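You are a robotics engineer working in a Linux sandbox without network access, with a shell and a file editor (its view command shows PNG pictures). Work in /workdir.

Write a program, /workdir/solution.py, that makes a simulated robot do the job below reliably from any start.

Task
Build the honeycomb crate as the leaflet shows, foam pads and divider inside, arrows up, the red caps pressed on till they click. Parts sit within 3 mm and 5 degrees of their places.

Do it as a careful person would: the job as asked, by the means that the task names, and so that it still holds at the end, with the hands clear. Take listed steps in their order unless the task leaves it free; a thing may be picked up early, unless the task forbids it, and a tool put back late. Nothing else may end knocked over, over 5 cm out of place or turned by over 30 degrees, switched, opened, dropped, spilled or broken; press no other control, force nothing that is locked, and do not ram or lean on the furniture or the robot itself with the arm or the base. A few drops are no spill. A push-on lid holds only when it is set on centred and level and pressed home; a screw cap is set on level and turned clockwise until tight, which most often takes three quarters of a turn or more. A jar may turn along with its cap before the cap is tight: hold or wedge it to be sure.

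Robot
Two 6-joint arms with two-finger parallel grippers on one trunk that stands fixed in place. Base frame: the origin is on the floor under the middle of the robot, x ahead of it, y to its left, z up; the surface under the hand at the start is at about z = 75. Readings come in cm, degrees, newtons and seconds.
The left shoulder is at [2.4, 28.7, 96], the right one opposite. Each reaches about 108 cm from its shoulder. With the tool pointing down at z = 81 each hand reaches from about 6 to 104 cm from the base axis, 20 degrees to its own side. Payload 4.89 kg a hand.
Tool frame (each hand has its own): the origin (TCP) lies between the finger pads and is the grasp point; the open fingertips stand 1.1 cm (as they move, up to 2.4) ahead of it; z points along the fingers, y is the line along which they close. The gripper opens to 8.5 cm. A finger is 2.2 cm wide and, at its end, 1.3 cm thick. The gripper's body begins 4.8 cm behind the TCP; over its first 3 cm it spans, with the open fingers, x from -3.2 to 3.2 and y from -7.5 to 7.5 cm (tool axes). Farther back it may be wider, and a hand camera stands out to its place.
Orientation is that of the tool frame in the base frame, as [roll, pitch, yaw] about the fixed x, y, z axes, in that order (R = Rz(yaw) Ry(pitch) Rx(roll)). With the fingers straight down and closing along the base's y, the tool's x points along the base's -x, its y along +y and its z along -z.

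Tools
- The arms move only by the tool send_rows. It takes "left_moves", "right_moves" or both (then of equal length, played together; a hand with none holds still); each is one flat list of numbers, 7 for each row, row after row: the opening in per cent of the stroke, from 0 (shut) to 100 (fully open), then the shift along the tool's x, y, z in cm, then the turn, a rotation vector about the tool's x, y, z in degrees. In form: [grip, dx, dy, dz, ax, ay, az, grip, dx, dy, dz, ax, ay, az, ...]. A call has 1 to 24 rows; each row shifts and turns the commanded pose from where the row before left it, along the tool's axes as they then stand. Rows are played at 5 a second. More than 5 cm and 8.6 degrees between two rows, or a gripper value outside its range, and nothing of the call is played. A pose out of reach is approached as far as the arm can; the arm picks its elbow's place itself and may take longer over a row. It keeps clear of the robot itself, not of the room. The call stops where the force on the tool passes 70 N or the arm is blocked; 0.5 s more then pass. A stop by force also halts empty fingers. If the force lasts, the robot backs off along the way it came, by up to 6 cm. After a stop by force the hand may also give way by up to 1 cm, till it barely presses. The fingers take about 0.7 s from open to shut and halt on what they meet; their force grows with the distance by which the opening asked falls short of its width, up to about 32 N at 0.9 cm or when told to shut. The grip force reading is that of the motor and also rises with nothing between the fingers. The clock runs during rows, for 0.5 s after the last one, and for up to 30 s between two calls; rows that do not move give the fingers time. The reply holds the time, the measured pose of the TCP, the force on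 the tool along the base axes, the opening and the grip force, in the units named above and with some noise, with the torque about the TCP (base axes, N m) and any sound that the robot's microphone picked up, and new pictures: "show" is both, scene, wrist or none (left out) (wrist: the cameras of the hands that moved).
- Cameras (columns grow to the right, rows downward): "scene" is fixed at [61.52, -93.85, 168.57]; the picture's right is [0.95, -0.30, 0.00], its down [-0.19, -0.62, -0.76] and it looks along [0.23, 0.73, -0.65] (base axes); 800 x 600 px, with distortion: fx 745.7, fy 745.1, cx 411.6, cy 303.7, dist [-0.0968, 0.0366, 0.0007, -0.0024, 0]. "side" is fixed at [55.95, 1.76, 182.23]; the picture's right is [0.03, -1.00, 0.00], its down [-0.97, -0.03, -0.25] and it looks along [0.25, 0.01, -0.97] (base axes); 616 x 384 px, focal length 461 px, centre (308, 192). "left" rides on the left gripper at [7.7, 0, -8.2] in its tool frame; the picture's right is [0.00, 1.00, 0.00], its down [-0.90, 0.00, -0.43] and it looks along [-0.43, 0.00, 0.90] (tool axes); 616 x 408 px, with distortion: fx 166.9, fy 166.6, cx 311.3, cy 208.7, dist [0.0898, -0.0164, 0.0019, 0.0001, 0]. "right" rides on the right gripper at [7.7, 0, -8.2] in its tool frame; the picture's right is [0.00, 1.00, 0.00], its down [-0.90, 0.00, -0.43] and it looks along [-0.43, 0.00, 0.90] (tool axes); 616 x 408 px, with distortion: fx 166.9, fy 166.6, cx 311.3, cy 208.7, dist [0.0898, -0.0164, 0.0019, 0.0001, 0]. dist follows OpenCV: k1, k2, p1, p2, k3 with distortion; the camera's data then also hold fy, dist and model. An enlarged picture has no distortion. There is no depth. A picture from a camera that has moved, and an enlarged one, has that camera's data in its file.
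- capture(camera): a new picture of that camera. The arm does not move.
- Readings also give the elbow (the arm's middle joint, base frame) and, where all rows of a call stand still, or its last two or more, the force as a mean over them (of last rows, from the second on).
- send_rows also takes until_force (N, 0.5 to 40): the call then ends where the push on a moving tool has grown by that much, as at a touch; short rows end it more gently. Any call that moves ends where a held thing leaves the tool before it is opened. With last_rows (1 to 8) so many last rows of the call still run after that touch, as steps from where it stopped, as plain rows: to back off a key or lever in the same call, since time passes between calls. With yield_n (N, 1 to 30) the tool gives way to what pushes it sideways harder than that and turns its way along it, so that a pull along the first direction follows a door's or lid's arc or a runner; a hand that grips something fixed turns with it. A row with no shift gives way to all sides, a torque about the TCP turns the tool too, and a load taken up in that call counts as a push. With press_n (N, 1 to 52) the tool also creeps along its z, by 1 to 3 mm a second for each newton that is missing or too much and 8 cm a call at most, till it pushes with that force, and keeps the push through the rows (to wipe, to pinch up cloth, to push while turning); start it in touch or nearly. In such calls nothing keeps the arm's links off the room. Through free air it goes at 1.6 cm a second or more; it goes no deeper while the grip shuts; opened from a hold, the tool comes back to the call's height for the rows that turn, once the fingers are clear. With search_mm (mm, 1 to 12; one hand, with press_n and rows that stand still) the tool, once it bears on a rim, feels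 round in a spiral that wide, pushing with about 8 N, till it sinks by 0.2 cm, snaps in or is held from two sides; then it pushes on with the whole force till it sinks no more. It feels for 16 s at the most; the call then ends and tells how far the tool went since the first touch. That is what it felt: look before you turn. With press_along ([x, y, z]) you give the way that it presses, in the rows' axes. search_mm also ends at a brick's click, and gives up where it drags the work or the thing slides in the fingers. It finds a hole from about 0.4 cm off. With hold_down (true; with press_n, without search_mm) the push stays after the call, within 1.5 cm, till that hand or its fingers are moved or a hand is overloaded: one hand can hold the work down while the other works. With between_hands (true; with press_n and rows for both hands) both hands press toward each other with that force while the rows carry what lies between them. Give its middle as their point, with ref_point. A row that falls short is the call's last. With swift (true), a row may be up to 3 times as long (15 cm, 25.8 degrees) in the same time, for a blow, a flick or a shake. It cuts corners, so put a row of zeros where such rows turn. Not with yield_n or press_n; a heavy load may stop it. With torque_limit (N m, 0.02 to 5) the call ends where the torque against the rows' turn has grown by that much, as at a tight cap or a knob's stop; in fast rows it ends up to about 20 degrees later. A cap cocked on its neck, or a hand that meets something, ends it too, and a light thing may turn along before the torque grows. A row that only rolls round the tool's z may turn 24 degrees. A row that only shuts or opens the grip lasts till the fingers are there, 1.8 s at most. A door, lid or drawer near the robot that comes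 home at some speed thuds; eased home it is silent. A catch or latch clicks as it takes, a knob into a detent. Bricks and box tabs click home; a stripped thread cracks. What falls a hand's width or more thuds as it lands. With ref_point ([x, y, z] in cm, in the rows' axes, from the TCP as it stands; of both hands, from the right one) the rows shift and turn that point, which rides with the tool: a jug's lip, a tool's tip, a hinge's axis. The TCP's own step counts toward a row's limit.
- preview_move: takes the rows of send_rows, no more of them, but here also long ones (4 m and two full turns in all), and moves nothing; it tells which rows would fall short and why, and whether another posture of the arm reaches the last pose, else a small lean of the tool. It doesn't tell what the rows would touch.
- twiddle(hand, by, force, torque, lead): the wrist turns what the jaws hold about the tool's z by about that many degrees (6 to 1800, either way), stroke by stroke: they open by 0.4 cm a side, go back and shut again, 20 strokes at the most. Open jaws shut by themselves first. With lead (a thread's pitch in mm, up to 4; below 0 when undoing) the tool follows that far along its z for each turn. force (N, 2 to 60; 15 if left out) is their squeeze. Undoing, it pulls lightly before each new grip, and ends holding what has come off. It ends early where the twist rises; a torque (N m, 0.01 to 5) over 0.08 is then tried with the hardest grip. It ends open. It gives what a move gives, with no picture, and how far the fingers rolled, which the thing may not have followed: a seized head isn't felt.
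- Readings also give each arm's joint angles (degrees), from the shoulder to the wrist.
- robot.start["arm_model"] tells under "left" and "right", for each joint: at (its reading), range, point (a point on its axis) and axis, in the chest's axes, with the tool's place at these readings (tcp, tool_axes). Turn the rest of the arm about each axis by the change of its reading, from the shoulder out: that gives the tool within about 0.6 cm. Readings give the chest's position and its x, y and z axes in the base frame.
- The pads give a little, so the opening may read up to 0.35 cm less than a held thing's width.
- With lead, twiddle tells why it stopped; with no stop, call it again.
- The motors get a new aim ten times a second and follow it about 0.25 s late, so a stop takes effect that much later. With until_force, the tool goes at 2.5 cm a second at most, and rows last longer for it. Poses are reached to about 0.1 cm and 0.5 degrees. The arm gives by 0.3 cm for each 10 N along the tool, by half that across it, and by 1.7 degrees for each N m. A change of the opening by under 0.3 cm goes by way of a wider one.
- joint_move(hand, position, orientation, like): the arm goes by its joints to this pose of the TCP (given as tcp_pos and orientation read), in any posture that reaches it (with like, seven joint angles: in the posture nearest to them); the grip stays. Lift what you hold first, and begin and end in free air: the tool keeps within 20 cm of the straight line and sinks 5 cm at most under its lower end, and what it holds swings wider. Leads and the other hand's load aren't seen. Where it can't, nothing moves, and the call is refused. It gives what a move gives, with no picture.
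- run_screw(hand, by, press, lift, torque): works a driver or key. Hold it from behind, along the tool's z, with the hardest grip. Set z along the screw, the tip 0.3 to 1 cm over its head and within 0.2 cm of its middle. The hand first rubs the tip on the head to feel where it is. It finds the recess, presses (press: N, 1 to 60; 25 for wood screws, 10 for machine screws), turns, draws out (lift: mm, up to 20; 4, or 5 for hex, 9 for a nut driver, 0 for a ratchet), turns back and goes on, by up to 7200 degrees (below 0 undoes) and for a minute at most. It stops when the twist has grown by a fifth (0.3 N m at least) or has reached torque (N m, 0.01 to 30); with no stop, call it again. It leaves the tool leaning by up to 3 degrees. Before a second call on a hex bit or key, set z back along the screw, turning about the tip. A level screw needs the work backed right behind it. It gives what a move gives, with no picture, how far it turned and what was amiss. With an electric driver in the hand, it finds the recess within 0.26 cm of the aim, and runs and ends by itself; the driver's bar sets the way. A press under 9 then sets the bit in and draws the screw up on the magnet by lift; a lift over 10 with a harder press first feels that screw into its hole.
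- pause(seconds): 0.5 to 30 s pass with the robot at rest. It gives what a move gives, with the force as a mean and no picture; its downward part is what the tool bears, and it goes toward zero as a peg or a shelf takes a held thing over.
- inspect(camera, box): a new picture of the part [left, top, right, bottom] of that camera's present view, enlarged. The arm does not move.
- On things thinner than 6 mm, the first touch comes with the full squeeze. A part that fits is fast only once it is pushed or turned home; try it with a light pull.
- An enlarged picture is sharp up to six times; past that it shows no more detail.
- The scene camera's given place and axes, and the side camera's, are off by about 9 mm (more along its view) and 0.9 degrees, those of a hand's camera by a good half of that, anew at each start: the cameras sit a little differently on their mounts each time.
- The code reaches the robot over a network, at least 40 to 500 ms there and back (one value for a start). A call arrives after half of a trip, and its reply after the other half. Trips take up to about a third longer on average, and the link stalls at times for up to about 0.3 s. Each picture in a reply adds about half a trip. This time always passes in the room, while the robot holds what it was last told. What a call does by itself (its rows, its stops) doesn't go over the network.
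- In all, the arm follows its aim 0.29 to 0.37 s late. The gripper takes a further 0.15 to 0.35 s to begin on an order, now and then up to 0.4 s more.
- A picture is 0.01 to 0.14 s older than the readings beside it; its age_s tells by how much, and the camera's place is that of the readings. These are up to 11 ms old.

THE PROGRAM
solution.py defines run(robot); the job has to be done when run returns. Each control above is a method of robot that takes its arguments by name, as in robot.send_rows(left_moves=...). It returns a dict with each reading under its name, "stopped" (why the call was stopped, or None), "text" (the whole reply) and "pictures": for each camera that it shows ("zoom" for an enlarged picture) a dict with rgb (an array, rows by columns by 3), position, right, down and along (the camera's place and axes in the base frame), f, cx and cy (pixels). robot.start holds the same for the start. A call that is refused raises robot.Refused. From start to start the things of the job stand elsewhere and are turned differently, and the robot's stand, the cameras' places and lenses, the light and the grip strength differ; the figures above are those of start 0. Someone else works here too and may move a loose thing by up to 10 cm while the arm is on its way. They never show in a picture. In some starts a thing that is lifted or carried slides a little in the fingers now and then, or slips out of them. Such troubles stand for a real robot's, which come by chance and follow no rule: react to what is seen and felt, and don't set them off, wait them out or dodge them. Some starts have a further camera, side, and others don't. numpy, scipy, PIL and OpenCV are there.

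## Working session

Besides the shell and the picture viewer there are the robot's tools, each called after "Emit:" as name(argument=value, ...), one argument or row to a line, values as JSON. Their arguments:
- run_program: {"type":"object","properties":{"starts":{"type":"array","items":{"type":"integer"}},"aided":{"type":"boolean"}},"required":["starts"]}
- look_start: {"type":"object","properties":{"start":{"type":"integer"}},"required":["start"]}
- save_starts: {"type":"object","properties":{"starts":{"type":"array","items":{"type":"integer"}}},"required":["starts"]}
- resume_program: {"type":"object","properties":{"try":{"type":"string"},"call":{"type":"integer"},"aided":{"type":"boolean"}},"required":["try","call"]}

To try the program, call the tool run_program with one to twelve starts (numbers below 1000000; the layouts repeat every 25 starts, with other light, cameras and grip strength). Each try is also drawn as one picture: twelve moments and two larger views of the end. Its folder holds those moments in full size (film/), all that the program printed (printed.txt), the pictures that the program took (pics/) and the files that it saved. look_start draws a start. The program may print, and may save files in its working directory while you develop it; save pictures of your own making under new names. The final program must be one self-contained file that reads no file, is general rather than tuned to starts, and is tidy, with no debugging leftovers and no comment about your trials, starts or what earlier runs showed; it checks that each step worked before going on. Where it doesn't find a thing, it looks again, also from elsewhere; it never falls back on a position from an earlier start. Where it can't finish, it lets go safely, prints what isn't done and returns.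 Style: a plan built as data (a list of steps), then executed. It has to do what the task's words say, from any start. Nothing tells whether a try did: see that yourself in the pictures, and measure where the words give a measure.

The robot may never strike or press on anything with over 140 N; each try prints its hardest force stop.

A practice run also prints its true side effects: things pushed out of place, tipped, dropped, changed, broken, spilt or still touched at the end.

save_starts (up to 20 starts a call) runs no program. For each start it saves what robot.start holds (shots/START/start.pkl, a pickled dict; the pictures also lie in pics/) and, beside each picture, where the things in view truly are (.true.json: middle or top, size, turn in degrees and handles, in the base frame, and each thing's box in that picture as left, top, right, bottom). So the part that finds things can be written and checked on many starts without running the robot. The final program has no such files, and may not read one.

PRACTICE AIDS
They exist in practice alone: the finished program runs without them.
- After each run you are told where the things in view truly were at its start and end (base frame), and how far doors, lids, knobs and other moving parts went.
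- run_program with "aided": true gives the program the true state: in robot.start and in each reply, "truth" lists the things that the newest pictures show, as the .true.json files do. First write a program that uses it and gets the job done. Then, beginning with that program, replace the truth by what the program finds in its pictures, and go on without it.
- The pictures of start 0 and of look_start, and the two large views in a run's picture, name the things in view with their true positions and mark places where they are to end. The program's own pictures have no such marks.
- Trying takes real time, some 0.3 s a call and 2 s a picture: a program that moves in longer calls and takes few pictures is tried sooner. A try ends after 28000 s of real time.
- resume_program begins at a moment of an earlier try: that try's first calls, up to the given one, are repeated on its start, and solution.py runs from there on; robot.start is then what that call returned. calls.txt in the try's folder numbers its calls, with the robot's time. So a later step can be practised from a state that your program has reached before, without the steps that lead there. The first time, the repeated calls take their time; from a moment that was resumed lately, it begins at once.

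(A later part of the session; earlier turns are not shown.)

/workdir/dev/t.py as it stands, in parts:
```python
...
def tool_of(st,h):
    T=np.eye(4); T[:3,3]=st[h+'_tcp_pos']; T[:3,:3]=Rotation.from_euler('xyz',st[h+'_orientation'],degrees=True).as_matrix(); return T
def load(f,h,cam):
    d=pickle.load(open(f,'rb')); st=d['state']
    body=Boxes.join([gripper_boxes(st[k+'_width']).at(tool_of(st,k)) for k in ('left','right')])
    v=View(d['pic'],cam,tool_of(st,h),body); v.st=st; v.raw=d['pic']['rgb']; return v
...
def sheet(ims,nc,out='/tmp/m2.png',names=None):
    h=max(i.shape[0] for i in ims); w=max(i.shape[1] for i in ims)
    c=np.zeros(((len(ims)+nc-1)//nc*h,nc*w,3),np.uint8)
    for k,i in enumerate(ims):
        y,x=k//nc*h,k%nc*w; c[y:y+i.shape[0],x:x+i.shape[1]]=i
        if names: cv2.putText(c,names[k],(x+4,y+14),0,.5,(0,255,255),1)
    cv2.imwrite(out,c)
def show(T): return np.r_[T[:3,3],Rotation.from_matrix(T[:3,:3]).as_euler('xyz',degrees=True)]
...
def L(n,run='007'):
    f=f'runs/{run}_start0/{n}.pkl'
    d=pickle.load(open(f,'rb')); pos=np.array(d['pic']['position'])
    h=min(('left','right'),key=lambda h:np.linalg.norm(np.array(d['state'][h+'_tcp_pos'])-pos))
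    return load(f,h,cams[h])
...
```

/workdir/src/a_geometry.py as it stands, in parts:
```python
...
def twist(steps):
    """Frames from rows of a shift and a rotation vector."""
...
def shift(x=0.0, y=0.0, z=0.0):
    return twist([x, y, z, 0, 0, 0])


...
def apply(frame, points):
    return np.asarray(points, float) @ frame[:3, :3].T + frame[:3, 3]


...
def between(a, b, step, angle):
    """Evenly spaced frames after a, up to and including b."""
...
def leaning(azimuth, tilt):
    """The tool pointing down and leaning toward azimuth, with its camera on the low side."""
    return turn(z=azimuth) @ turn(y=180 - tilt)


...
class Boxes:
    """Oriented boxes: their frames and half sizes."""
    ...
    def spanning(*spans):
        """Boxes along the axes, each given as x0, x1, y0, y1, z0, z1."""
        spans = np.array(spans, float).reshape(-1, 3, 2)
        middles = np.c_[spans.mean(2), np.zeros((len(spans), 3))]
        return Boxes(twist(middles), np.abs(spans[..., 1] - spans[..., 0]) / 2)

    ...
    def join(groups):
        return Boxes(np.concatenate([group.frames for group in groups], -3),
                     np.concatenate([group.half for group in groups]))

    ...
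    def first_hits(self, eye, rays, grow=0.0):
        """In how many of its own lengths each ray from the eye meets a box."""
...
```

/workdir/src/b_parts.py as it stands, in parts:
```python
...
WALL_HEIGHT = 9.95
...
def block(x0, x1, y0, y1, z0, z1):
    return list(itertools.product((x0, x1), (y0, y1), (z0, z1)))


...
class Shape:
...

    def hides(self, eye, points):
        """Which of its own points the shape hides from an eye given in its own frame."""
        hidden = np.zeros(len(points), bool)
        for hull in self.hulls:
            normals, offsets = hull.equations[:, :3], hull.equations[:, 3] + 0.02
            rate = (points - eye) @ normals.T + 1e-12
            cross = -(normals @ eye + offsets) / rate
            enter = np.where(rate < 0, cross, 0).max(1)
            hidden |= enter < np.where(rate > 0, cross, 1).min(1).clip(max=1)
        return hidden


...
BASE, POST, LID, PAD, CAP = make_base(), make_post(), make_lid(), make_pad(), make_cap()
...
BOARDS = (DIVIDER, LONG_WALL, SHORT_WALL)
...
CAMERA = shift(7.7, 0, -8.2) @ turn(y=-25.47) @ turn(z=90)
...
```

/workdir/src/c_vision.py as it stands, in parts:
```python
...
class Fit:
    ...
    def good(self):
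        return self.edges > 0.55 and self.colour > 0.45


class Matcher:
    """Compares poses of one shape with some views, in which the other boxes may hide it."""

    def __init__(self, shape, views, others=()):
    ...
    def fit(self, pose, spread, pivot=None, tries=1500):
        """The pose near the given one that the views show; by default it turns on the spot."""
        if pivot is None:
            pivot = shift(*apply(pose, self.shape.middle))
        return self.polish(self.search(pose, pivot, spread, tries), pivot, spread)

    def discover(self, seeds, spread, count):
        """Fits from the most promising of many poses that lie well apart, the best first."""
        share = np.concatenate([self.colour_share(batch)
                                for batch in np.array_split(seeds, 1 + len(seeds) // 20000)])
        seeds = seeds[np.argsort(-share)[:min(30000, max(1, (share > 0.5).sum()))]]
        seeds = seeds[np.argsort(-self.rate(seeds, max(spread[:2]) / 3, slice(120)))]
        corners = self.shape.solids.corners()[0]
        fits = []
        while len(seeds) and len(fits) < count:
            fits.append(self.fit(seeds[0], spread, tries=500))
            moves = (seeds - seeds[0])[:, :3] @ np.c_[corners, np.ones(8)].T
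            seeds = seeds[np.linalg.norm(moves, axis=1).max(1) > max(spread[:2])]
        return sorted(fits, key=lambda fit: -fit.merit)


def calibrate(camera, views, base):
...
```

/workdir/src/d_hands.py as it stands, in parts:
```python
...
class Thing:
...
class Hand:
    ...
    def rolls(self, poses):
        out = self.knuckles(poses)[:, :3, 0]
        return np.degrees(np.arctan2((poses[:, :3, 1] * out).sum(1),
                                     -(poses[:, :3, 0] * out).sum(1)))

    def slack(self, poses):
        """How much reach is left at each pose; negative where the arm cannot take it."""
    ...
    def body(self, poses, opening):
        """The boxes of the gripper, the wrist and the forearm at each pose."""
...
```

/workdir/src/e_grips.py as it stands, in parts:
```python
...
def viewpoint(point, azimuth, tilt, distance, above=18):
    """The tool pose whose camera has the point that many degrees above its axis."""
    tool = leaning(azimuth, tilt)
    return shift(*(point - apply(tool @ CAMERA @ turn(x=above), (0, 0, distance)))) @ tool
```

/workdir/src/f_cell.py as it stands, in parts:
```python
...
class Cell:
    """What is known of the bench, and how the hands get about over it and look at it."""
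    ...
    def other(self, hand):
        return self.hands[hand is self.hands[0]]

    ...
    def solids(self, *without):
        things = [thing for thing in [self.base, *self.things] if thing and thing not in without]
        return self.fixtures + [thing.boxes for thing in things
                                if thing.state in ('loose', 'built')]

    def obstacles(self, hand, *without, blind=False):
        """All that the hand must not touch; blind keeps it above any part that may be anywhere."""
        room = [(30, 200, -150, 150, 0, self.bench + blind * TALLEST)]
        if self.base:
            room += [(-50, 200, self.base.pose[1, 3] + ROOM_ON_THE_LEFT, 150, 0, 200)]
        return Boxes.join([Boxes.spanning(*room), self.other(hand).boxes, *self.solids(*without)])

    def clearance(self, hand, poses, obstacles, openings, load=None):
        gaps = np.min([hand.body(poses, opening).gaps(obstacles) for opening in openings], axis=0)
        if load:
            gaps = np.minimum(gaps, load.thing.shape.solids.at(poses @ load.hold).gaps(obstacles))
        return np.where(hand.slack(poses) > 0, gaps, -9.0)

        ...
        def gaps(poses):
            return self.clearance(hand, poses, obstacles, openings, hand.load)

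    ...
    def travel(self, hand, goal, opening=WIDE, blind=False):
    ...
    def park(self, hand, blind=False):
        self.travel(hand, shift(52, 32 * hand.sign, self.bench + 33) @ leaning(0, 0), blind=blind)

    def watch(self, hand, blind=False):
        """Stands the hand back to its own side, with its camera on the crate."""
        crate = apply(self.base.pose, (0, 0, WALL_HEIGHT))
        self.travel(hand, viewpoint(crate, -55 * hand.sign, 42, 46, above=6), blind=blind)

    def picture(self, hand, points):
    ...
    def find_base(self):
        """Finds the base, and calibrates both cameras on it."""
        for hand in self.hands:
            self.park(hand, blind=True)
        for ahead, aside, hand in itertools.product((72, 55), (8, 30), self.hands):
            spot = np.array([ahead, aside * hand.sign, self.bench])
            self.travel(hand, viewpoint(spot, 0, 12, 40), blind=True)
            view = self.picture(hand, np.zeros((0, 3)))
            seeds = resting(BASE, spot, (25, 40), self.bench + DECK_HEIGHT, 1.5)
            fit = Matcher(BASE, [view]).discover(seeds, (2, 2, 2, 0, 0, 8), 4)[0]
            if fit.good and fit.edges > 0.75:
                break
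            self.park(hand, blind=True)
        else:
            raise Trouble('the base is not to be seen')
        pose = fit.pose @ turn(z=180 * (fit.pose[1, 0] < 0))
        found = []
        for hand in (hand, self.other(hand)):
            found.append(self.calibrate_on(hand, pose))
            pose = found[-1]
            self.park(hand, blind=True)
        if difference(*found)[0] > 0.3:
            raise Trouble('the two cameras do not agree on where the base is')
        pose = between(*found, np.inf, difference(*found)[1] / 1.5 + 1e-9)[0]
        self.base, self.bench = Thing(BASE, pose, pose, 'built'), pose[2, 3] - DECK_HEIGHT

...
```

```bash
cd /workdir && cut -c1-190 runs/012_start0/log.txt; echo; cat runs/012_start0/printed.txt | tail -30
```

```text
1 t=3.1 left rows=10  p=[52.38, 31.68, 107.85] o=[180.0, 0.0, -180.0] w=8.53 F=[ 0.1 -0.5  0.9]  
2 t=5.9 right rows=9  p=[51.77, -32.0, 107.93] o=[-179.8, 0.0, 180.0] w=8.51 F=[0.1 0.6 0.6]  
3 t=9.7 left rows=14  p=[67.56, 8.33, 106.44] o=[-179.9, 12.0, -179.9] w=8.53 F=[ 0.  -0.3 -0.4]  
   fit0 discover base v[0] [75.05  3.33 80.32  0.    0.   90.1 ] e=0.98 c=0.92 
   fit1 discover base v[0] [75.05  3.33 80.32  0.    0.   90.1 ] e=0.98 c=0.92 
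   fit2 discover base v[0] [ 75.08 -25.87  78.68   0.     0.    91.18] e=0.80 c=0.81 
   fit3 discover base v[0] [ 77.12 -31.1   77.94   0.     0.    89.29] e=0.77 c=0.85 
5 t=14.8 left rows=9  p=[73.09, 3.16, 96.82] o=[-179.9, 25.0, -179.8] w=8.53 F=[ 0.5 -0.2  1. ]  
7 t=19.2 left rows=15  p=[74.46, 6.0, 96.78] o=[179.8, 28.1, 105.1] w=8.53 F=[-0.9  0.2 -0.3]  
9 t=22.5 left rows=9  p=[74.63, -2.19, 96.3] o=[-179.9, 0.1, 85.2] w=8.53 F=[-0.2 -0.1  0.5]  
11 t=27.5 left rows=18  p=[79.18, 3.36, 98.94] o=[-180.0, 3.1, -180.0] w=8.53 F=[-0.6 -0.1  0.5]  
13 t=32.0 left rows=15  p=[76.53, 8.58, 95.99] o=[-179.8, 0.2, -104.9] w=8.53 F=[ 0.4 -0.3  0.3]  
15 t=35.0 left rows=8  p=[74.94, 3.19, 97.95] o=[-179.9, 18.1, -119.8] w=8.53 F=[-0.6 -0.7  0.6]  
   fit4 fit base v[1] [75.18  3.45 80.31  0.    0.   89.97] e=0.96 c=0.92 
   fit5 fit base v[2] [74.65  3.9  80.31  0.    0.   89.79] e=0.93 c=0.91 
   fit6 fit base v[3] [74.65  4.11 80.37  0.    0.   90.06] e=0.93 c=0.92 
   fit7 fit base v[4] [75.13  3.42 80.31  0.    0.   90.07] e=0.99 c=0.92 
   fit8 fit base v[5] [75.71  3.81 80.33  0.    0.   90.09] e=0.95 c=0.92 
   fit9 fit base v[6] [75.64  3.67 80.3   0.    0.   89.91] e=0.97 c=0.85 
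17 t=46.0 left rows=17  p=[52.03, 31.95, 107.79] o=[-179.9, 0.2, -179.9] w=8.53 F=[-0.9  0.3 -0.1]  
18 t=50.7 right rows=19  p=[73.64, 4.29, 96.99] o=[-179.9, 25.1, 179.9] w=8.51 F=[-1.2  0.7  0.2]  
20 t=55.2 right rows=15  p=[74.5, 1.26, 96.75] o=[179.9, 28.1, -104.9] w=8.51 F=[-0.6 -0.6  0.9]  
22 t=58.6 right rows=9  p=[74.86, 9.34, 95.97] o=[179.9, -0.1, -85.0] w=8.51 F=[-0.2 -1.3 -0.6]  
24 t=63.6 right rows=18  p=[79.24, 3.96, 99.31] o=[-179.8, 2.6, -179.8] w=8.51 F=[ 0.2  0.3 -0.3]  
26 t=68.1 right rows=15  p=[76.57, -1.25, 96.0] o=[179.9, 0.1, 105.1] w=8.51 F=[ 0.2 -0.2 -0.5]  
28 t=71.1 right rows=8  p=[74.99, 4.21, 97.98] o=[-179.8, 18.0, 120.2] w=8.51 F=[ 0.2 -0.4 -0.4]  
   fit10 fit base v[7] [75.36  4.04 79.84  0.    0.   89.56] e=0.98 c=0.92 
   fit11 fit base v[8] [75.21  4.22 79.86  0.    0.   89.59] e=0.98 c=0.88 
   fit12 fit base v[9] [75.17  3.98 79.77  0.    0.   89.5 ] e=0.98 c=0.92 
   fit13 fit base v[10] [75.2   4.03 79.79  0.    0.   89.51] e=0.96 c=0.92 
   fit14 fit base v[11] [75.23  4.04 79.8   0.    0.   89.5 ] e=0.97 c=0.92 
   fit15 fit base v[12] [75.26  3.91 79.8   0.    0.   89.52] e=0.98 c=0.92 
30 t=83.1 right rows=19  p=[51.9, -32.06, 108.03] o=[179.9, 0.2, -179.9] w=8.51 F=[ 0.1 -0.7  0.4]  
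31 t=86.9 right rows=14  p=[58.7, -19.8, 111.05] o=[179.9, 41.8, -125.2] w=8.51 F=[-0.4  0.5  0. ]  
32 t=91.8 left rows=19  p=[84.05, 26.69, 94.24] o=[179.9, -10.0, 79.9] w=8.53 F=[-0.4  0.4  0.2]  
34 t=97.3 left rows=20  p=[77.98, 34.2, 94.35] o=[179.9, 35.2, -180.0] w=8.53 F=[ 0.1 -0.4  0.7]  
36 t=102.6 left rows=19  p=[86.5, 27.25, 94.45] o=[-180.0, 35.3, -80.1] w=8.53 F=[-0.1 -0.1 -0.1]  
   fit16 discover lid v[13, 14, 15] [75.18 37.74 75.    0.    0.   91.32] e=0.96 c=0.97 err [-0.02  0.04  0.05] tilt 0.0/0
   fit17 discover lid v[13, 14, 15] [75.18 37.74 75.    0.    0.   91.32] e=0.96 c=0.97 err [-0.02  0.04  0.05] tilt 0.0/0
   fit18 discover lid v[13, 14, 15] [75.18 37.74 75.    0.    0.   91.32] e=0.96 c=0.97 err [-0.02  0.04  0.05] tilt 0.0/0
   fit19 discover lid v[13, 14, 15] [75.18 37.74 75.    0.    0.   91.32] e=0.96 c=0.97 err [-0.02  0.04  0.05] tilt 0.0/0
   fit20 discover lid v[13, 14, 15] [75.18 37.74 75.    0.    0.   91.32] e=0.96 c=0.97 err [-0.02  0.04  0.05] tilt 0.0/0
   fit21 discover lid v[13, 14, 15] [75.18 37.74 75.    0.    0.   91.3 ] e=0.96 c=0.97 err [-0.02  0.04  0.05] tilt 0.0/0
   fit22 discover pad v[13, 14, 15] [89.01 30.99 75.    0.    0.   89.81] e=0.94 c=0.78 err [ 0.01 -0.01  0.  ] tilt 0.0/0
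   fit23 discover pad v[13, 14, 15] [89.01 30.99 75.    0.    0.   89.81] e=0.94 c=0.78 err [ 0.01 -0.01  0.  ] tilt 0.0/0
   fit24 discover pad v[13, 14, 15] [97.9  31.78 75.    0.    0.   88.39] e=0.86 c=0.72 err [-0.   -0.02  0.  ] tilt 0.0/0
   fit25 discover pad v[13, 14, 15] [97.9  31.78 75.    0.    0.   88.39] e=0.86 c=0.72 err [-0.   -0.02  0.  ] tilt 0.0/0
   fit26 discover pad v[13, 14, 15] [97.9  31.78 75.    0.    0.   88.39] e=0.86 c=0.72 err [-0.   -0.02  0.  ] tilt 0.0/0
   fit27 discover pad v[13, 14, 15] [89.01 28.8  75.    0.    0.   90.06] e=0.73 c=0.80 err [ 0.01 -2.2   0.  ] tilt 0.0/0
   fit28 discover cap v[13, 14, 15] [91.18 17.82 75.    0.    0.    0.  ] e=0.90 c=0.71 err [-0.02  0.02  0.  ] tilt 0.0/0
   fit29 discover post v[13, 14, 15] [ 102.68   19.99   75.8     0.      0.   -112.65] e=0.46 c=0.14 err [12.48 35.28  0.05] tilt 0.0/0
   fit30 discover long wall v[13, 14, 15] [ 75.63  35.36  75.8    0.     0.   175.89] e=0.42 c=0.86 err [-0.67 59.86 -0.02] tilt 0.0/0
   fit31 discover short wall v[13, 14, 15] [78.93 34.23 75.8   0.    0.   -0.21] e=0.47 c=0.82 err [ 9.23 58.73 -0.02] tilt 0.0/0
   fit32 discover divider v[13, 14, 15] [97.67 29.62 75.8   0.    0.   89.82] e=0.58 c=0.97 err [24.67 54.12  0.05] tilt 0.0/0
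   fit33 discover divider v[13, 14, 15] [97.67 29.62 75.8   0.    0.   89.84] e=0.57 c=0.97 err [24.67 54.12  0.05] tilt 0.0/0
   fit34 discover divider v[13, 14, 15] [97.67 29.61 75.8   0.    0.   89.83] e=0.57 c=0.97 err [24.67 54.11  0.05] tilt 0.0/0
   fit35 discover divider v[13, 14, 15] [97.67 29.61 75.8   0.    0.   89.84] e=0.57 c=0.97 err [24.67 54.11  0.05] tilt 0.0/0
   fit36 discover divider v[13, 14, 15] [97.32 29.68 75.8   0.    0.   95.01] e=0.57 c=0.97 err [24.32 54.18  0.05] tilt 0.0/0
38 t=136.2 left rows=11  p=[90.89, 14.2, 93.9] o=[-179.9, -9.8, -80.2] w=8.53 F=[-0.1  0.5  1.1]  
40 t=141.1 left rows=17  p=[85.57, 4.54, 94.49] o=[180.0, 35.2, -159.9] w=8.53 F=[ 0.3 -0.2  0. ]  
42 t=145.1 left rows=13  p=[86.95, 11.63, 94.32] o=[179.7, 35.0, 139.9] w=8.53 F=[0.  0.2 0.8]  
   fit37 discover cap v[16, 17, 18] [91.22 17.84 75.    0.    0.    0.  ] e=0.91 c=0.95 err [0.02 0.04 0.  ] tilt 0.0/0
   fit38 discover cap v[16, 17, 18] [91.22 17.84 75.    0.    0.    0.  ] e=0.91 c=0.95 err [0.02 0.04 0.  ] tilt 0.0/0
   fit39 discover cap v[16, 17, 18] [91.75  8.08 75.    0.    0.    0.  ] e=0.96 c=0.80 err [-0.05 -0.02  0.  ] tilt 0.0/0
   fit40 discover cap v[16, 17, 18] [91.75  8.08 75.    0.    0.    0.  ] e=0.96 c=0.80 err [-0.05 -0.02  0.  ] tilt 0.0/0
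   fit41 discover cap v[16, 17, 18] [91.75  8.08 75.    0.    0.    0.  ] e=0.96 c=0.80 err [-0.05 -0.02  0.  ] tilt 0.0/0
   fit42 discover cap v[16, 17, 18] [91.75  8.08 75.    0.    0.    0.  ] e=0.96 c=0.80 err [-0.05 -0.02  0.  ] tilt 0.0/0
   fit43 discover post v[16, 17, 18] [85.05 -9.1  75.8   0.    0.   18.6 ] e=0.57 c=0.33 err [-5.1   7.59  0.05] tilt 0.0/0
   fit44 discover long wall v[16, 17, 18] [76.31 -8.67 75.8   0.    0.   89.77] e=0.61 c=0.93 err [ 0.01 15.83 -0.02] tilt 0.0/0
   fit45 discover short wall v[16, 17, 18] [76.7  -7.33 75.8   0.    0.   89.21] e=0.62 c=0.90 err [ 7.   17.17 -0.02] tilt 0.0/0
   fit46 discover short wall v[16, 17, 18] [76.69 -7.98 75.8   0.    0.   89.15] e=0.59 c=0.90 err [ 6.99 16.52 -0.02] tilt 0.0/0
   fit47 discover divider v[16, 17, 18] [108.23  19.58  75.8    0.     0.   105.21] e=0.62 c=0.91 err [35.23 44.08  0.05] tilt 0.0/0
   fit48 discover divider v[16, 17, 18] [108.23  19.58  75.8    0.     0.   105.21] e=0.62 c=0.91 err [35.23 44.08  0.05] tilt 0.0/0
   fit49 discover divider v[16, 17, 18] [109.73  13.87  75.8    0.     0.   104.73] e=0.58 c=0.97 err [36.73 38.37  0.05] tilt 0.0/0
   fit50 discover divider v[16, 17, 18] [109.71  14.02  75.8    0.     0.   104.74] e=0.56 c=0.97 err [36.71 38.52  0.05] tilt 0.0/0
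   fit51 discover divider v[16, 17, 18] [109.73  13.91  75.8    0.     0.   104.76] e=0.56 c=0.97 err [36.73 38.41  0.05] tilt 0.0/0
   fit52 discover divider v[16, 17, 18] [108.47  19.31  75.8    0.     0.   101.36] e=0.57 c=0.95 err [35.47 43.81  0.05] tilt 0.0/0

Traceback (most recent call last):
  File "solution.py", line 1185, in run
    try: _run(_Robot(robot))
         ~~~~^^^^^^^^^^^^^^^
  File "solution.py", line 1127, in run
    cell.find_parts([PAD]*2+[POST]*4+[CAP]*4+[LID,DIVIDER]+[LONG_WALL,SHORT_WALL]*2)
    ~~~~~~~~~~~~~~~^^^^^^^^^^^^^^^^^^^^^^^^^^^^^^^^^^^^^^^^^^^^^^^^^^^^^^^^^^^^^^^^^
  File "solution.py", line 1106, in find_parts
    views = self.look(point, 19, 3, blind=True)
  File "solution.py", line 1009, in look
    self.watch(self.other(hand), blind)
    ~~~~~~~~~~^^^^^^^^^^^^^^^^^^^^^^^^^
  File "solution.py", line 1001, in watch
    self.travel(hand, viewpoint(crate, -55 * hand.sign, 42, 46, above=6), blind=blind)
    ~~~~~~~~~~~^^^^^^^^^^^^^^^^^^^^^^^^^^^^^^^^^^^^^^^^^^^^^^^^^^^^^^^^^^^^^^^^^^^^^^^
  File "solution.py", line 989, in travel
    waypoints = self.route(hand, goal, opening, blind)
  File "solution.py", line 984, in route
    raise Trouble('there is no free way for the hand')
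<run_path>.Trouble: there is no free way for the hand

calls 43 pictures 19 cpu 96 clock 145.1
```

View /workdir/start0/pics/000_scene.png

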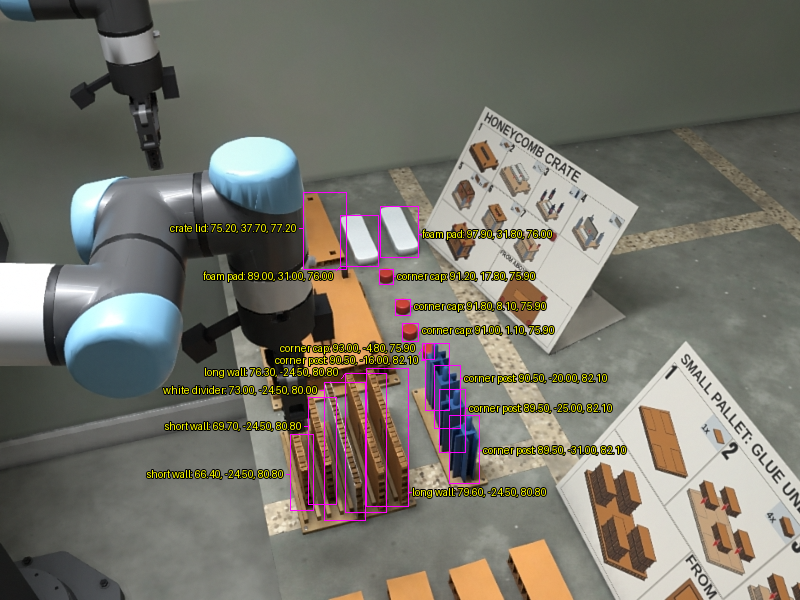

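```bash
cd /workdir && cat > dev/fake.py <<'EOF'
# kinematic stand-in for planning tests
class Fake:
    def __init__(s,n=0):
        s.start=pickle.load(open(f'/workdir/shots/{n}/start.pkl','rb')); s.st=dict(s.start); s.st['text']=''; s.st['stopped']=None; s.n=0
    def put(s,h,p,o,w=8.5):
        s.st[h+'_tcp_pos']=list(p); s.st[h+'_orientation']=list(o); s.st[h+'_width']=w
    def send_rows(s,**kw):
        s.n+=1
        for h in ('left','right'):
            if h+'_moves' in kw:
                T=tool_of(s.st,h)
                for r in np.reshape(kw[h+'_moves'],(-1,7)): T=T@twist(r[1:])
                w=r[0]*8.5/100
                s.put(h,T[:3,3],Rotation.from_matrix(T[:3,:3]).as_euler('xyz',degrees=True),max(w,getattr(s,'width',{}).get(h,0)))
        return dict(s.st)
EOF
cat > /tmp/a.py <<'EOF'
exec(open('/workdir/dev/t.py').read()); exec(open('/workdir/dev/fake.py').read())
r=Fake(0); c=Cell(r); rec=pickle.load(open('runs/012_start0/rec.pkl','rb'))
c.base=Thing(BASE,rec['base'],rec['base'],'built')
S={s.name:s for s in (POST,LID,PAD,CAP,*BOARDS)}
c.things=[Thing(S[n],p,h,st) for n,p,h,st in rec['things']]
for t in c.things: print(t.shape.name,show(t.pose))
r.put('left',[86.95, 11.63, 94.32],[179.7, 35.0, 139.9]); r.put('right',[58.7, -19.8, 111.05],[179.9, 41.8, -125.2]); c.link.readings=dict(r.st)
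h=c.hands[0]
goal=viewpoint(apply(c.base.pose,(0,0,WALL_HEIGHT)),-55,42,46,above=6)
ob=c.obstacles(h,blind=True)
print(show(goal),c.clearance(h,np.array([h.pose,goal]),ob,[8.5]),h.slack(np.array([h.pose,goal])),h.rolls(np.array([h.pose,goal])))
p=between(h.pose,goal,3,8); print(c.clearance(h,p,ob,[8.5]),h.slack(p),h.rolls(p))
import json
print({(t['name'],t['tilt']) for n in range(25) for f in glob.glob(f'shots/{n}/pics/*.true.json') for t in (lambda d:d['things'] if isinstance(d,dict) else d)(json.load(open(f)))})
EOF
python3 /tmp/a.py
```

```text
lid [75.178 37.743 75.001  0.     0.    91.315]
pad [89.012 30.985 75.001  0.     0.    89.81 ]
pad [97.896 31.784 75.001  0.     0.    88.385]
cap [91.177 17.815 75.001  0.     0.     0.   ]
cap [91.749  8.08  75.001  0.     0.     0.   ]
cap [92.951 -4.84  75.001  0.     0.     0.   ]
cap [90.985  1.127 75.001  0.     0.     0.   ]
divider [108.234  19.581  75.801   0.      0.    105.214]
[ 58.438  27.934 111.28  180.     42.    125.   ] [ 3.785 -0.975] [16.258 37.362] [28.49  66.437]
[ 5.     5.     5.     5.     5.     5.     5.     5.     3.748  2.438  1.204  0.06  -0.975] [18.507 20.692 22.808 24.845 26.794 28.643 30.379 31.986 33.447 34.74  35.842 36.726 37.362] [30.368 32.339 34.417 36.617 38.959 41.464 44.158 47.073 50.244 53.713 57.531 61.752 66.437]
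{('short wall', 0), ('corner cap', 0), ('foam pad', 0), ('crate lid', 0), ('long wall', 0), ('corner post', 0), ('white divider', 0)}
```

```bash
cd /workdir && cat > /tmp/a.py <<'EOF'
exec(open('/workdir/dev/t.py').read())
import json
ims=[]
for n in range(25):
    st=pickle.load(open(f'shots/{n}/start.pkl','rb'))
    if 'side' in st['pictures'] and len(ims)<4:
        p=st['pictures']['side']; im=cv2.resize(p['rgb'][:,:,::-1].copy(),None,fx=1.3,fy=1.3)
        R=np.array([p['right'],p['down'],p['along']])
        def pr(q):
            l=R@(np.array(q,float)-p['position']); return tuple(int(v*1.3) for v in (l[0]/l[2]*p['f']+p['cx'],l[1]/l[2]*p['f']+p['cy']))
        for x in range(100,126,5):
            cv2.line(im,pr((x,-40,75)),pr((x,50,75)),(0,255,255),1); cv2.putText(im,str(x),pr((x,56,75)),0,.4,(0,255,255))
        for y in range(-40,51,10):
            cv2.line(im,pr((100,y,75)),pr((125,y,75)),(0,255,255),1); cv2.putText(im,str(y),pr((127,y,75)),0,.4,(0,255,255))
        ims.append(im)
sheet(ims,2)
EOF
python3 /tmp/a.py
```

```text
(no output)
```

View /tmp/m2.png

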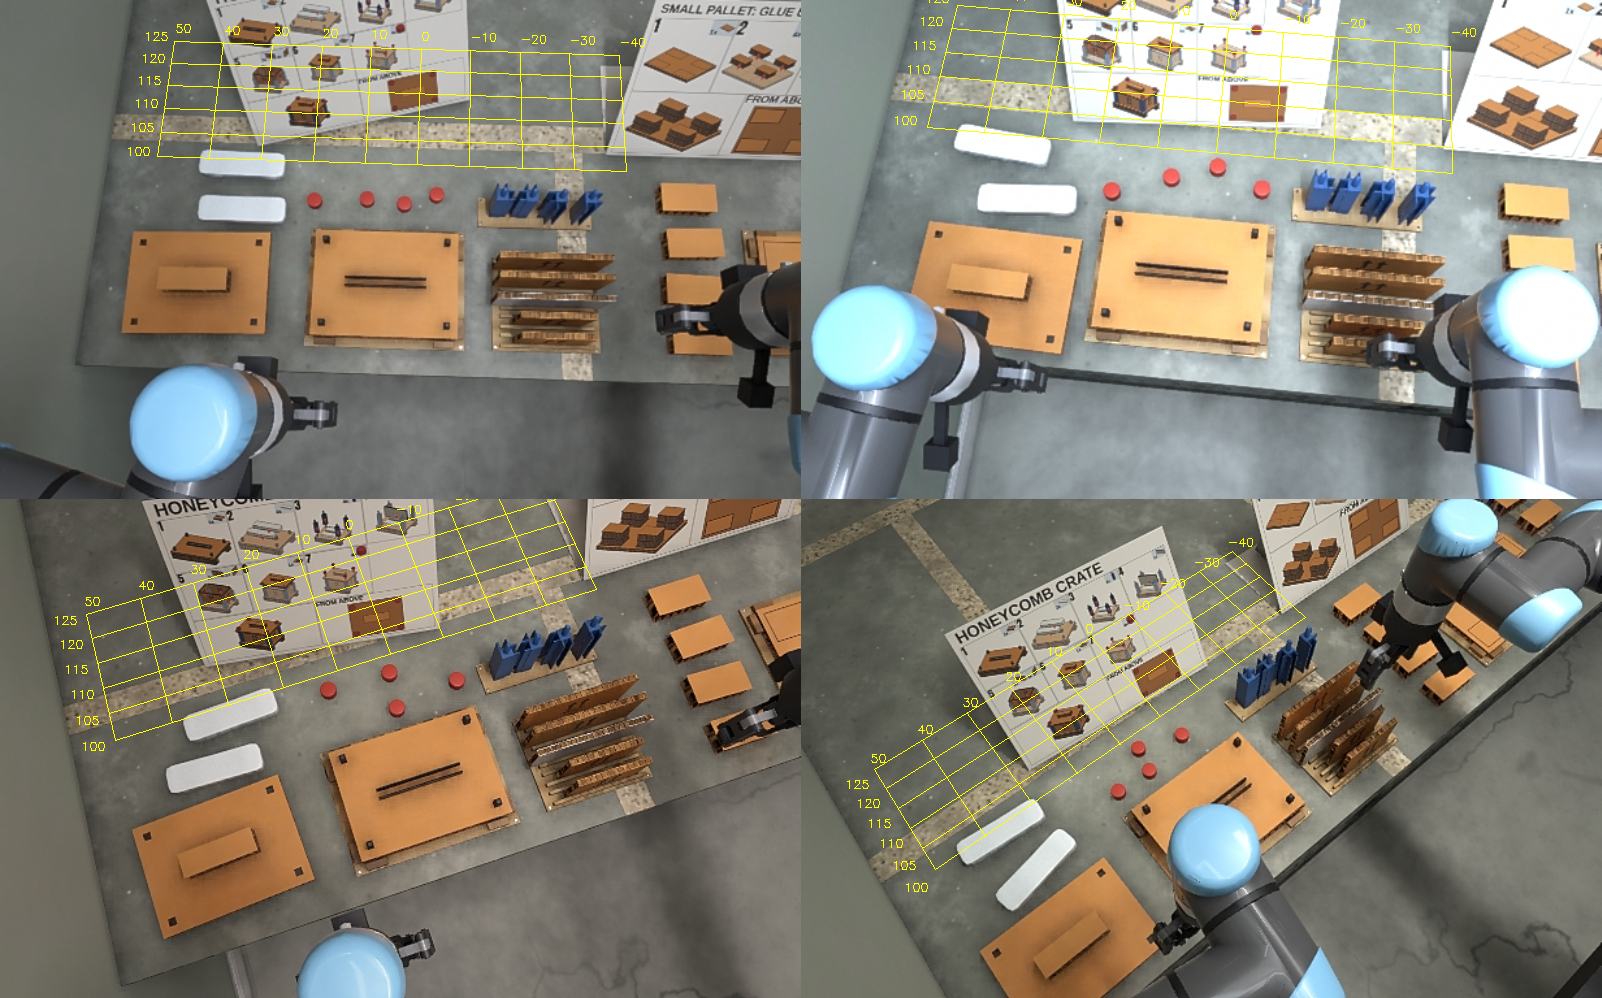

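```bash
cd /workdir && cat dev/mech2.py | cut -c1-230; grep -h "w=\|width" runs/010_start0/printed.txt | head -30
```

```text
C=vec(75.2,4.0,80.3)
def lean(az,tilt,flip=False):
    return rz(az)@ry(-tilt)@(rz(180) if flip else np.eye(3))@DOWN
def chk(W,H,name,to,Ro,c,tag):
    ex=H.p+H.R@(to+Ro@np.array(c)); t=W.truth(name,ex,H.h)
    print('CHK',tag,name,W.last['clock'],'w',H.width,(np.array(t[0]['centre'])-ex,t[0]['tilt']) if t else None)
def before(W,H,name,c):
    t=W.truth(name,c,H.h); d=np.array(t[0]['centre'])-c if t else None
    if d is None or np.abs(d[:2]).max()>.25: print('MOVED',name,c,d,W.last['clock'])
def report(W,H,name,near):
    return
    t=W.truth(name,near,H.h)
    print('   truth',brief(t[0]) if t else None)
def pad(W,i,side):
    H=W.L
    t=sorted(W.truth('foam pad'),key=lambda t:(t['centre'][2]>78,t['centre'][0]))[0]
    c=np.array(t['centre']); yaw=t['yaw']+90
    tilt=0 if c[0]<93 else 0
    R=rz(yaw)@rz(90)@DOWN
    if c[0]>94: R=rz(yaw)@ry(-12)@rz(90)@DOWN
    g=c+UP*(-0.05)-R[:,2]*tip(4.8)
    H.path([((g[0]-3,g[1],92),R),(g+UP*4,R)]); H.grip(7); H.settle(g+UP*2); before(W,H,'foam pad',c); H.go(g); H.grip(0)
    print('pad width',H.width,H.F)
    Ro=H.R.T@rz(yaw); to=H.R.T@(c-H.p)
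    H.go(g+UP*9); chk(W,H,'foam pad',to,Ro,[0,0,0],'up'); report(W,H,'foam pad',H.p); pass
    T=C+vec(side*3.7,0,1.0); R=Ro.T
    H.go(T+UP*4-R@to,R); H.zoom(cube(T+UP*2,[8,20,6]),f'pad{i}_hold'); H.settle(T+UP*1,to); chk(W,H,'foam pad',to,Ro,[0,0,0],'there'); H.go(H.p-UP*.65,until_force=6); print(' placed',H.p+H.R@to-T,H.F)
    H.grip(6); H.go(H.p+UP*10); report(W,H,'foam pad',T)
def post(W,i,y,sx,sy):
    H=W.Rr; R=lean(90,28)
    foot=vec(90,y,75.8); g=foot+vec(-sx*.55,0,8.2)-R[:,2]*.45
    H.go(g+UP*9,R,w=5); H.settle(g+UP*4.5); before(W,H,'corner post',foot+vec(-sx*.55,-sy*.55,6.35)); H.zoom(cube(foot+UP*6,[6,4,13]),f'post{i}_pre'); H.go(g); e=H.settle(g); H.grip(0)
    print('post',i,'width',H.width,e,H.F,H.M)
    to=H.R.T@(foot-H.p); Ro=H.R.T
    H.zoom(cube(foot+UP*6,[6,4,13]),f'post{i}_grip')
    H.go(H.p+UP*3,step=1); chk(W,H,'corner post',to,Ro,[-sx*.55,-sy*.55,6.35],'up')
    T=C+vec(sx*7.2,sy*10.5,0); R=Ro.T
    H.path([(g+UP*13.5,R),(vec(T[0],min(T[1],0),89.3)-R@to,R),(T+UP*3.5-R@to,R)])
    e=H.settle(T+UP*2.7,to); chk(W,H,'corner post',to,Ro,[-sx*.55,-sy*.55,6.35],'there'); H.zoom(cube(T+UP*7,[6,4,15]),f'post{i}_hold'); report(W,H,'corner post',H.p); pass
    H.go(T+UP*1.7-H.R@to,until_force=10); print(' in',H.p+H.R@to-T,H.F,H.M)
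    H.go(T-UP*.3-H.R@to,until_force=10); print(' home',H.p+H.R@to-T,H.F,H.M)
    H.grip(5); H.go(H.p+vec(0,-1,6)); H.zoom(cube(T+UP*7,[6,4,15]),f'post{i}_done'); report(W,H,'corner post',T+UP*6)
    H.go(vec(T[0],-8,99))
def board(W,i,name,x,L,Ht,T,yaw,tilt):
    H=W.Rr; R=lean(90,tilt)
    foot=vec(x,-24.5,75.8); g=foot+UP*(Ht-{0:1.6,1:2.5,2:4.5,3:2.5,4:4.5}[i])-R[:,2]*2.35
    H.path([((H.p[0],H.p[1],101),None),((g[0],g[1],98),R)]); H.go(vec(g[0],g[1],89.5),R,w=2.0); H.settle(vec(g[0],g[1],88.8)); H.go(g,until_force=8); e=H.settle(g); H.grip(0)
    print(name,i,'width',H.width,e,H.F,H.M)
    to=H.R.T@(foot-H.p); Ro=H.R.T
    H.zoom(cube(foot+UP*Ht,[4,L,2]),f'board{i}_grip')
    H.go(H.p+UP*3,step=1); chk(W,H,name,to,Ro,[0,0,Ht/2],'up')
    Rw=rz(yaw); R=Rw@Ro.T
    top=1.25 if name=='white divider' else 9.95
    H.path([(vec(x,-24.5,93.8)-Ro.T@to,Ro.T),(vec(T[0],T[1],93.8)-R@to,R)])
    H.go(T+UP*(top+.6)-R@to)
    e=H.settle(T+UP*(top+.4),to); chk(W,H,name,to,Ro,[0,0,Ht/2],'there'); H.zoom(cube(T+UP*(top+Ht),Rw@vec(4,L,2)),f'board{i}_hold'); report(W,H,name,H.p); pass
    W.L.zoom(cube(T+UP*(top+3),[22,22,14]),f'board{i}_other')
    ax=Rw@vec(0,1,0)
    if name!='white divider':
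        R2=Rw@rx(-2.2)@Ro.T
        H.go(T+UP*(top+.6)-ax*.3-R2@to,R2); H.settle(T+UP*(top+.6)-ax*.3,to)
        H.go(T+UP*(top+.0)-ax*.3-H.R@to,until_force=6);print(' corner',H.p+H.R@to-T,H.F,H.M)
        H.go(T+UP*(top+.0)+ax*.1-H.R@to);print(' side',H.p+H.R@to-T,H.F,H.M)
        H.go(T+UP*(top-1)+ax*.1-H.R@to,until_force=6);print(' both',H.p+H.R@to-T,H.F,H.M)
        H.go(T+UP*(top-1.5)-R@to,R,until_force=8);print(' level',H.p+H.R@to-T,H.F,H.M)
        for z in (6,3,1):
            H.go(T+UP*z-H.R@to,until_force=10); print(' in',H.p+H.R@to-T,H.F,H.M)
    H.go(T-UP*.3-H.R@to,until_force=10); print(' home',H.p+H.R@to-T,H.F,H.M)
    H.grip(2.4); H.go(H.p+UP*8); report(W,H,name,T+UP*5)
def lid(W):
    H=W.L; t=W.truth('crate lid')[0]; c=np.array(t['centre']); yaw=t['yaw']+90
    R=rz(yaw)@lean(90,10); foot=vec(c[0],c[1],75); g=foot+UP*2.1-R[:,2]*tip(4)
    H.go(g+UP*12,R,w=6.5); H.go(g+UP*4); H.settle(g+UP*3); before(W,H,'crate lid',c); H.go(g); H.grip(0); print('lid',H.width,H.F,H.M)
    to=H.R.T@(foot-H.p); Ro=H.R.T@rz(yaw); R=Ro.T; T=C+UP*9.95
    H.zoom(cube(foot+UP*1.5,[19,25,0]),'lid_grip')
    H.path([(g+UP*20,None),(T+UP*4.5-R@to,R)]); H.settle(T+UP*3.1,to); chk(W,H,'crate lid',to,Ro,[0,0,2.25],'there'); H.zoom(cube(T+UP*4.5,[19,25,0]),'lid_hold'); report(W,H,'crate lid',T); pass
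    H.go(T+UP*2-H.R@to,until_force=8); print(' in',H.p+H.R@to-T,H.F,H.M)
    H.go(T-UP*.3-H.R@to,until_force=10); print(' home',H.p+H.R@to-T,H.F,H.M)
    H.grip(6); H.go(H.p+UP*8); report(W,H,'crate lid',T)
def takecap(W,H,c,tilt=15):
    az=math.degrees(math.atan2(c[1]-(42 if H.h=='left' else -42),c[0]-6))
    R=lean(az,tilt); foot=vec(c[0],c[1],75); g=foot+UP*(.25+1.1*math.sin(math.radians(tilt)))-R[:,2]*tip(2.8)
    H.go(g+UP*8,R,w=4.5); H.settle(g+UP*2.5); before(W,H,'corner cap',np.array(c)); H.go(g); H.settle(g); H.grip(0); print('cap',H.width,H.F,H.M)
    return H.R.T@(foot-H.p),H.R.T,az
def stage(W):
    H=W.L
    caps=sorted(W.truth('corner cap'),key=lambda t:-t['centre'][1])
    for i,t in enumerate(caps):
        to,Ro,az=takecap(W,H,t['centre'],22)
        T=vec(88+5*(i%2),34-6*(i//2),75); R=rz(-az-8)@Ro.T
        H.path([(H.p+UP*7,None),(T+UP*7-R@to,R),(T+UP*.6-R@to,R)]); chk(W,H,'corner cap',to,Ro,[0,0,.9],'staged'); H.go(T-UP*.3-H.R@to,until_force=4); H.grip(4.5); H.go(H.p+UP*10)
def cap(W,i,sx,sy):
    H=W.L
    t=sorted(W.truth('corner cap'),key=lambda t:(t['centre'][2]>80,t['centre'][1]))[0]
    H.go(vec(t['centre'][0]-3,t['centre'][1]+2,99))
    to,Ro,az=takecap(W,H,t['centre'],14)
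    T=C+vec(sx*7.2,sy*10.5,11.45); R=rz(math.degrees(math.atan2(T[1]-42,T[0]-6))-az)@Ro.T
    H.zoom(cube(H.p+H.R@to+UP,[4,4,2]),f'cap{i}_grip')
    H.path([(H.p+UP*21,None),(T+UP*4-R@to,R)]); H.settle(T+UP*1.6,to); chk(W,H,'corner cap',to,Ro,[0,0,.9],'there'); H.zoom(cube(T+UP*2,[5,5,4]),f'cap{i}_hold'); report(W,H,'corner cap',T); pass
    for f in (10,):
        H.go(T-UP*.3-H.R@to,until_force=f); print(' press',H.p+H.R@to-T,H.F,H.M); report(W,H,'corner cap',T)
    H.grip(4.5); H.go(H.p+UP*6); H.zoom(cube(T+UP*1,[5,5,4]),f'cap{i}_done'); report(W,H,'corner cap',T)
Hand.zoom=lambda *a,**k:None
def run(robot):
    W=World(robot)
    W.Rr.go(vec(55,-35,105),DOWN)
    pad(W,0,1); pad(W,1,-1)
    stage(W)
    W.L.path([(vec(75,28,100),None),(vec(58,30,100),lean(-50,35))])
    W.Rr.go(vec(80,-30,100),lean(90,28))
    for i,a in enumerate(((-30.5,1,1),(-25.5,1,-1),(-20.5,-1,-1),(-15.5,-1,1))): post(W,i,*a)
    board(W,0,'white divider',73,19.6,8.5,C,0,0)
    board(W,1,'long wall',79.6,18.9,9.95,C+vec(7.2,0,0),0,20)
    board(W,2,'long wall',76.3,18.9,9.95,C+vec(-7.2,0,0),0,10)
    board(W,3,'short wall',69.7,12.3,9.95,C+vec(0,10.5,0),-90,20)
    board(W,4,'short wall',66.4,12.3,9.95,C+vec(0,-10.5,0),-90,10)
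    W.Rr.path([(W.Rr.p+UP*4,None),(vec(55,-35,105),DOWN)])
    lid(W)
    for i,a in enumerate(((1,-1),(-1,-1),(-1,1),(1,1))): cap(W,i,*a)
    W.L.go(vec(55,25,105),DOWN)
pad width 4.78 [0.2 1.2 0.1]
pad width 5.0 [ 0.4 -0.4 -0.3]
post 0 width 3.07 [ 0.05 -0.05  0.04] [-0.6  0.   1.1] [ 0.01  0.01 -0.02]
post 1 width 3.08 [-0.05  0.1  -0.06] [ 0.3 -0.5  0. ] [-0.03  0.01  0.01]
post 2 width 3.09 [ 0.04 -0.02  0.04] [ 0.1 -0.5  0.7] [ 0.01  0.   -0.02]
post 3 width 3.08 [-0.08  0.05 -0.04] [-0.2  0.2  1.2] [-0.01 -0.01 -0.03]
white divider 0 width 1.01 [ 0.04 -0.02 -0.13] [-1.2 -0.9 30.9] [0.01 1.04 0.01]
long wall 1 width 1.0 [ 0.   -0.03 -0.04] [-0.4 -0.5  0.1] [ 0.   -0.03  0.03]
long wall 2 width 1.01 [0.04 0.01 0.03] [ 0.5 -0.8  0.4] [-0.01 -0.03  0.02]
short wall 3 width 1.01 [ 0.   -0.   -0.01] [-0.5  0.2 -0.7] [ 0.01 -0.01  0.01]
short wall 4 width 1.02 [-0.03 -0.04 -0.01] [0.1 0.9 0.1] [0.03 0.   0.01]
```

```bash
cd /workdir && python3 - <<'EOF'
import re
def sub(f,a,b):
    s=open(f).read(); assert s.count(a)==1,(f,a,s.count(a)); open(f,'w').write(s.replace(a,b))
# discovery: do not fit the same thing again and again
sub('src/c_vision.py','''        corners = self.shape.solids.corners()[0]
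        fits = []
        while len(seeds) and len(fits) < count:
            fits.append(self.fit(seeds[0], spread, tries=500))
            moves = (seeds - seeds[0])[:, :3] @ np.c_[corners, np.ones(8)].T
            seeds = seeds[np.linalg.norm(moves, axis=1).max(1) > max(spread[:2])]
''','''        fits = []
        while len(seeds) and len(fits) < count:
            fits.append(self.fit(seeds[0], spread, tries=500))
            apart = self.shape.distances(seeds, seeds[0]) > max(spread[:2])
            if fits[-1].sure:
                apart &= self.shape.distances(seeds, fits[-1].pose) > 2.5
            seeds = seeds[apart]
''')
sub('src/c_vision.py','''        return self.edges > 0.55 and self.colour > 0.45
''','''        return self.edges > 0.55 and self.colour > 0.45

    @property
    def sure(self):
        return self.good and self.edges > 0.75
''')
sub('src/b_parts.py','''    def hides(self, eye, points):''','''    def alike(self, pose):
        """The pose and those that look the same."""
        return pose @ twist(np.outer(np.arange(self.turns) * 360 / self.turns, (0, 0, 0, 0, 0, 1)))

    def distances(self, poses, pose):
        """How far the part's corners are, at each of the poses, from where they are at one."""
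        corners = np.c_[self.solids.corners()[0], np.ones(8)].T
        return np.min([np.linalg.norm((poses - same)[:, :3] @ corners, axis=1).max(1)
                       for same in self.alike(pose)], axis=0)

    def hides(self, eye, points):''')
sub('src/f_cell.py','if fit.good and fit.edges > 0.75:','if fit.sure:')
sub('src/f_cell.py','''    def watch(self, hand, blind=False):
        """Stands the hand back to its own side, with its camera on the crate."""
        crate = apply(self.base.pose, (0, 0, WALL_HEIGHT))
        self.travel(hand, viewpoint(crate, -55 * hand.sign, 42, 46, above=6), blind=blind)
''','''    def lookout(self, hand):
        """A pose well back on the hand's own side, with its camera on the crate."""
        crate = apply(self.base.pose, (0, 0, WALL_HEIGHT))
        return viewpoint(crate, -42 * hand.sign, 33, 44, above=15)

    def watch(self, hand, blind=False):
        self.travel(hand, self.lookout(hand), blind=blind)
''')
EOF
cat > /tmp/a.py <<'EOF'
exec(open('/workdir/dev/t.py').read()); exec(open('/workdir/dev/fake.py').read())
r=Fake(0); c=Cell(r); rec=pickle.load(open('runs/012_start0/rec.pkl','rb'))
c.base=Thing(BASE,rec['base'],rec['base'],'built')
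for h in c.hands: c.park(h)
for h in c.hands: c.watch(h)
for h in c.hands:
    g=c.lookout(h); print(show(g),(g@CAMERA)[:3,3],h.body(g[None],8.5).gaps(c.obstacles(h,blind=True),far=20),h.slack(g[None]),h.rolls(g[None]))
    eye=(g@CAMERA)[:3,3]; pts=apply(c.base.pose,block(-13,13,-10,10,0,24)); print(Boxes.join([a.boxes for a in c.hands]).first_hits(eye,pts-eye))
EOF
python3 /tmp/a.py
```

```text
[ 60.812  16.956 119.5   180.     33.    138.   ] [ 52.694  24.266 122.183] [9] [27.226] [33.664]
[inf inf inf inf inf inf inf inf]
[  60.812   -8.935  119.5   -180.      33.    -138.   ] [ 52.694 -16.245 122.183] [12] [24.954] [-24.818]
[inf inf inf inf inf inf inf inf]
```

```bash
cd /workdir && cat > /tmp/a.py <<'EOF'
exec(open('/workdir/dev/t.py').read()); exec(open('/workdir/dev/fake.py').read())
r=Fake(0); c=Cell(r); rec=pickle.load(open('runs/012_start0/rec.pkl','rb'))
c.base=Thing(BASE,rec['base'],rec['base'],'built')
crate = apply(c.base.pose, (0, 0, WALL_HEIGHT))
work=np.array([shift(*(crate+(x,y,z)))@leaning(az,t) for x,y in itertools.product((-8,8),(-11,11)) for z in (0,14) for az in range(0,360,30) for t in (0,15,30)])
for az,t,d,ab in [(45,42,46,6),(42,33,44,15),(45,35,46,0),(50,30,46,-5),(50,25,44,-10),(55,25,44,-15),(55,20,44,-20),(60,20,44,-20)]:
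  for h in c.hands:
    o=c.other(h); g=viewpoint(crate,-az*h.sign,t,d,above=-ab if 0 else ab)
    b=h.body(g[None],8.5); room=b.gaps(Boxes.spanning((30,200,-150,150,0,89),(-50,200,57,150,0,200)),far=20.)
    w=work[o.slack(work)>0]; gp=o.body(w,5).gaps(Boxes(b.frames[0],b.half),far=20.)
    eye=(g@CAMERA)[:3,3]; pts=apply(c.base.pose,block(-13,13,-10,10,0,24))
    print(az,t,d,ab,h.side,g[:3,3].round(),eye.round(),room.round(1),h.slack(g[None]).round(),'work<3:',(gp<3).mean().round(2),'hidden',np.isfinite(Boxes(b.frames[0],b.half).first_hits(eye,pts-eye)).sum())
EOF
python3 /tmp/a.py
```

```text
45 42 46 6 left [ 55.  25. 111.] [ 47.  33. 112.] [3.] [42.] work<3: 0.03 hidden 2
45 42 46 6 right [ 55. -17. 111.] [ 47. -25. 112.] [20.] [41.] work<3: 0.05 hidden 2
42 33 44 15 left [ 61.  17. 119.] [ 53.  24. 122.] [9.6] [27.] work<3: 0.25 hidden 0
42 33 44 15 right [ 61.  -9. 119.] [ 53. -16. 122.] [20.] [25.] work<3: 0.27 hidden 0
45 35 46 0 left [ 55.  25. 111.] [ 47.  32. 113.] [4.5] [40.] work<3: 0.04 hidden 2
45 35 46 0 right [ 55. -17. 111.] [ 47. -24. 113.] [20.] [38.] work<3: 0.05 hidden 2
50 30 46 -5 left [ 56.  26. 110.] [ 49.  35. 113.] [3.4] [37.] work<3: 0.03 hidden 1
50 30 46 -5 right [ 56. -18. 110.] [ 49. -27. 113.] [19.2] [35.] work<3: 0.04 hidden 1
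50 25 44 -10 left [ 57.  25. 108.] [ 51.  33. 112.] [5.4] [35.] work<3: 0.04 hidden 1
50 25 44 -10 right [ 57. -17. 108.] [ 51. -25. 112.] [17.3] [34.] work<3: 0.06 hidden 1
55 25 44 -15 left [ 58.  28. 104.] [ 52.  37. 109.] [2.6] [36.] work<3: 0.03 hidden 3
55 25 44 -15 right [ 58. -20. 104.] [ 52. -29. 109.] [13.9] [35.] work<3: 0.04 hidden 3
55 20 44 -20 left [ 58.  29. 103.] [ 52.  37. 109.] [3.6] [35.] work<3: 0.03 hidden 4
55 20 44 -20 right [ 58. -21. 103.] [ 52. -29. 109.] [13.1] [34.] work<3: 0.04 hidden 4
60 20 44 -20 left [ 60.  30. 103.] [ 55.  39. 109.] [2.1] [33.] work<3: 0.02 hidden 4
60 20 44 -20 right [ 60. -22. 103.] [ 55. -31. 109.] [13.1] [32.] work<3: 0.04 hidden 4
```

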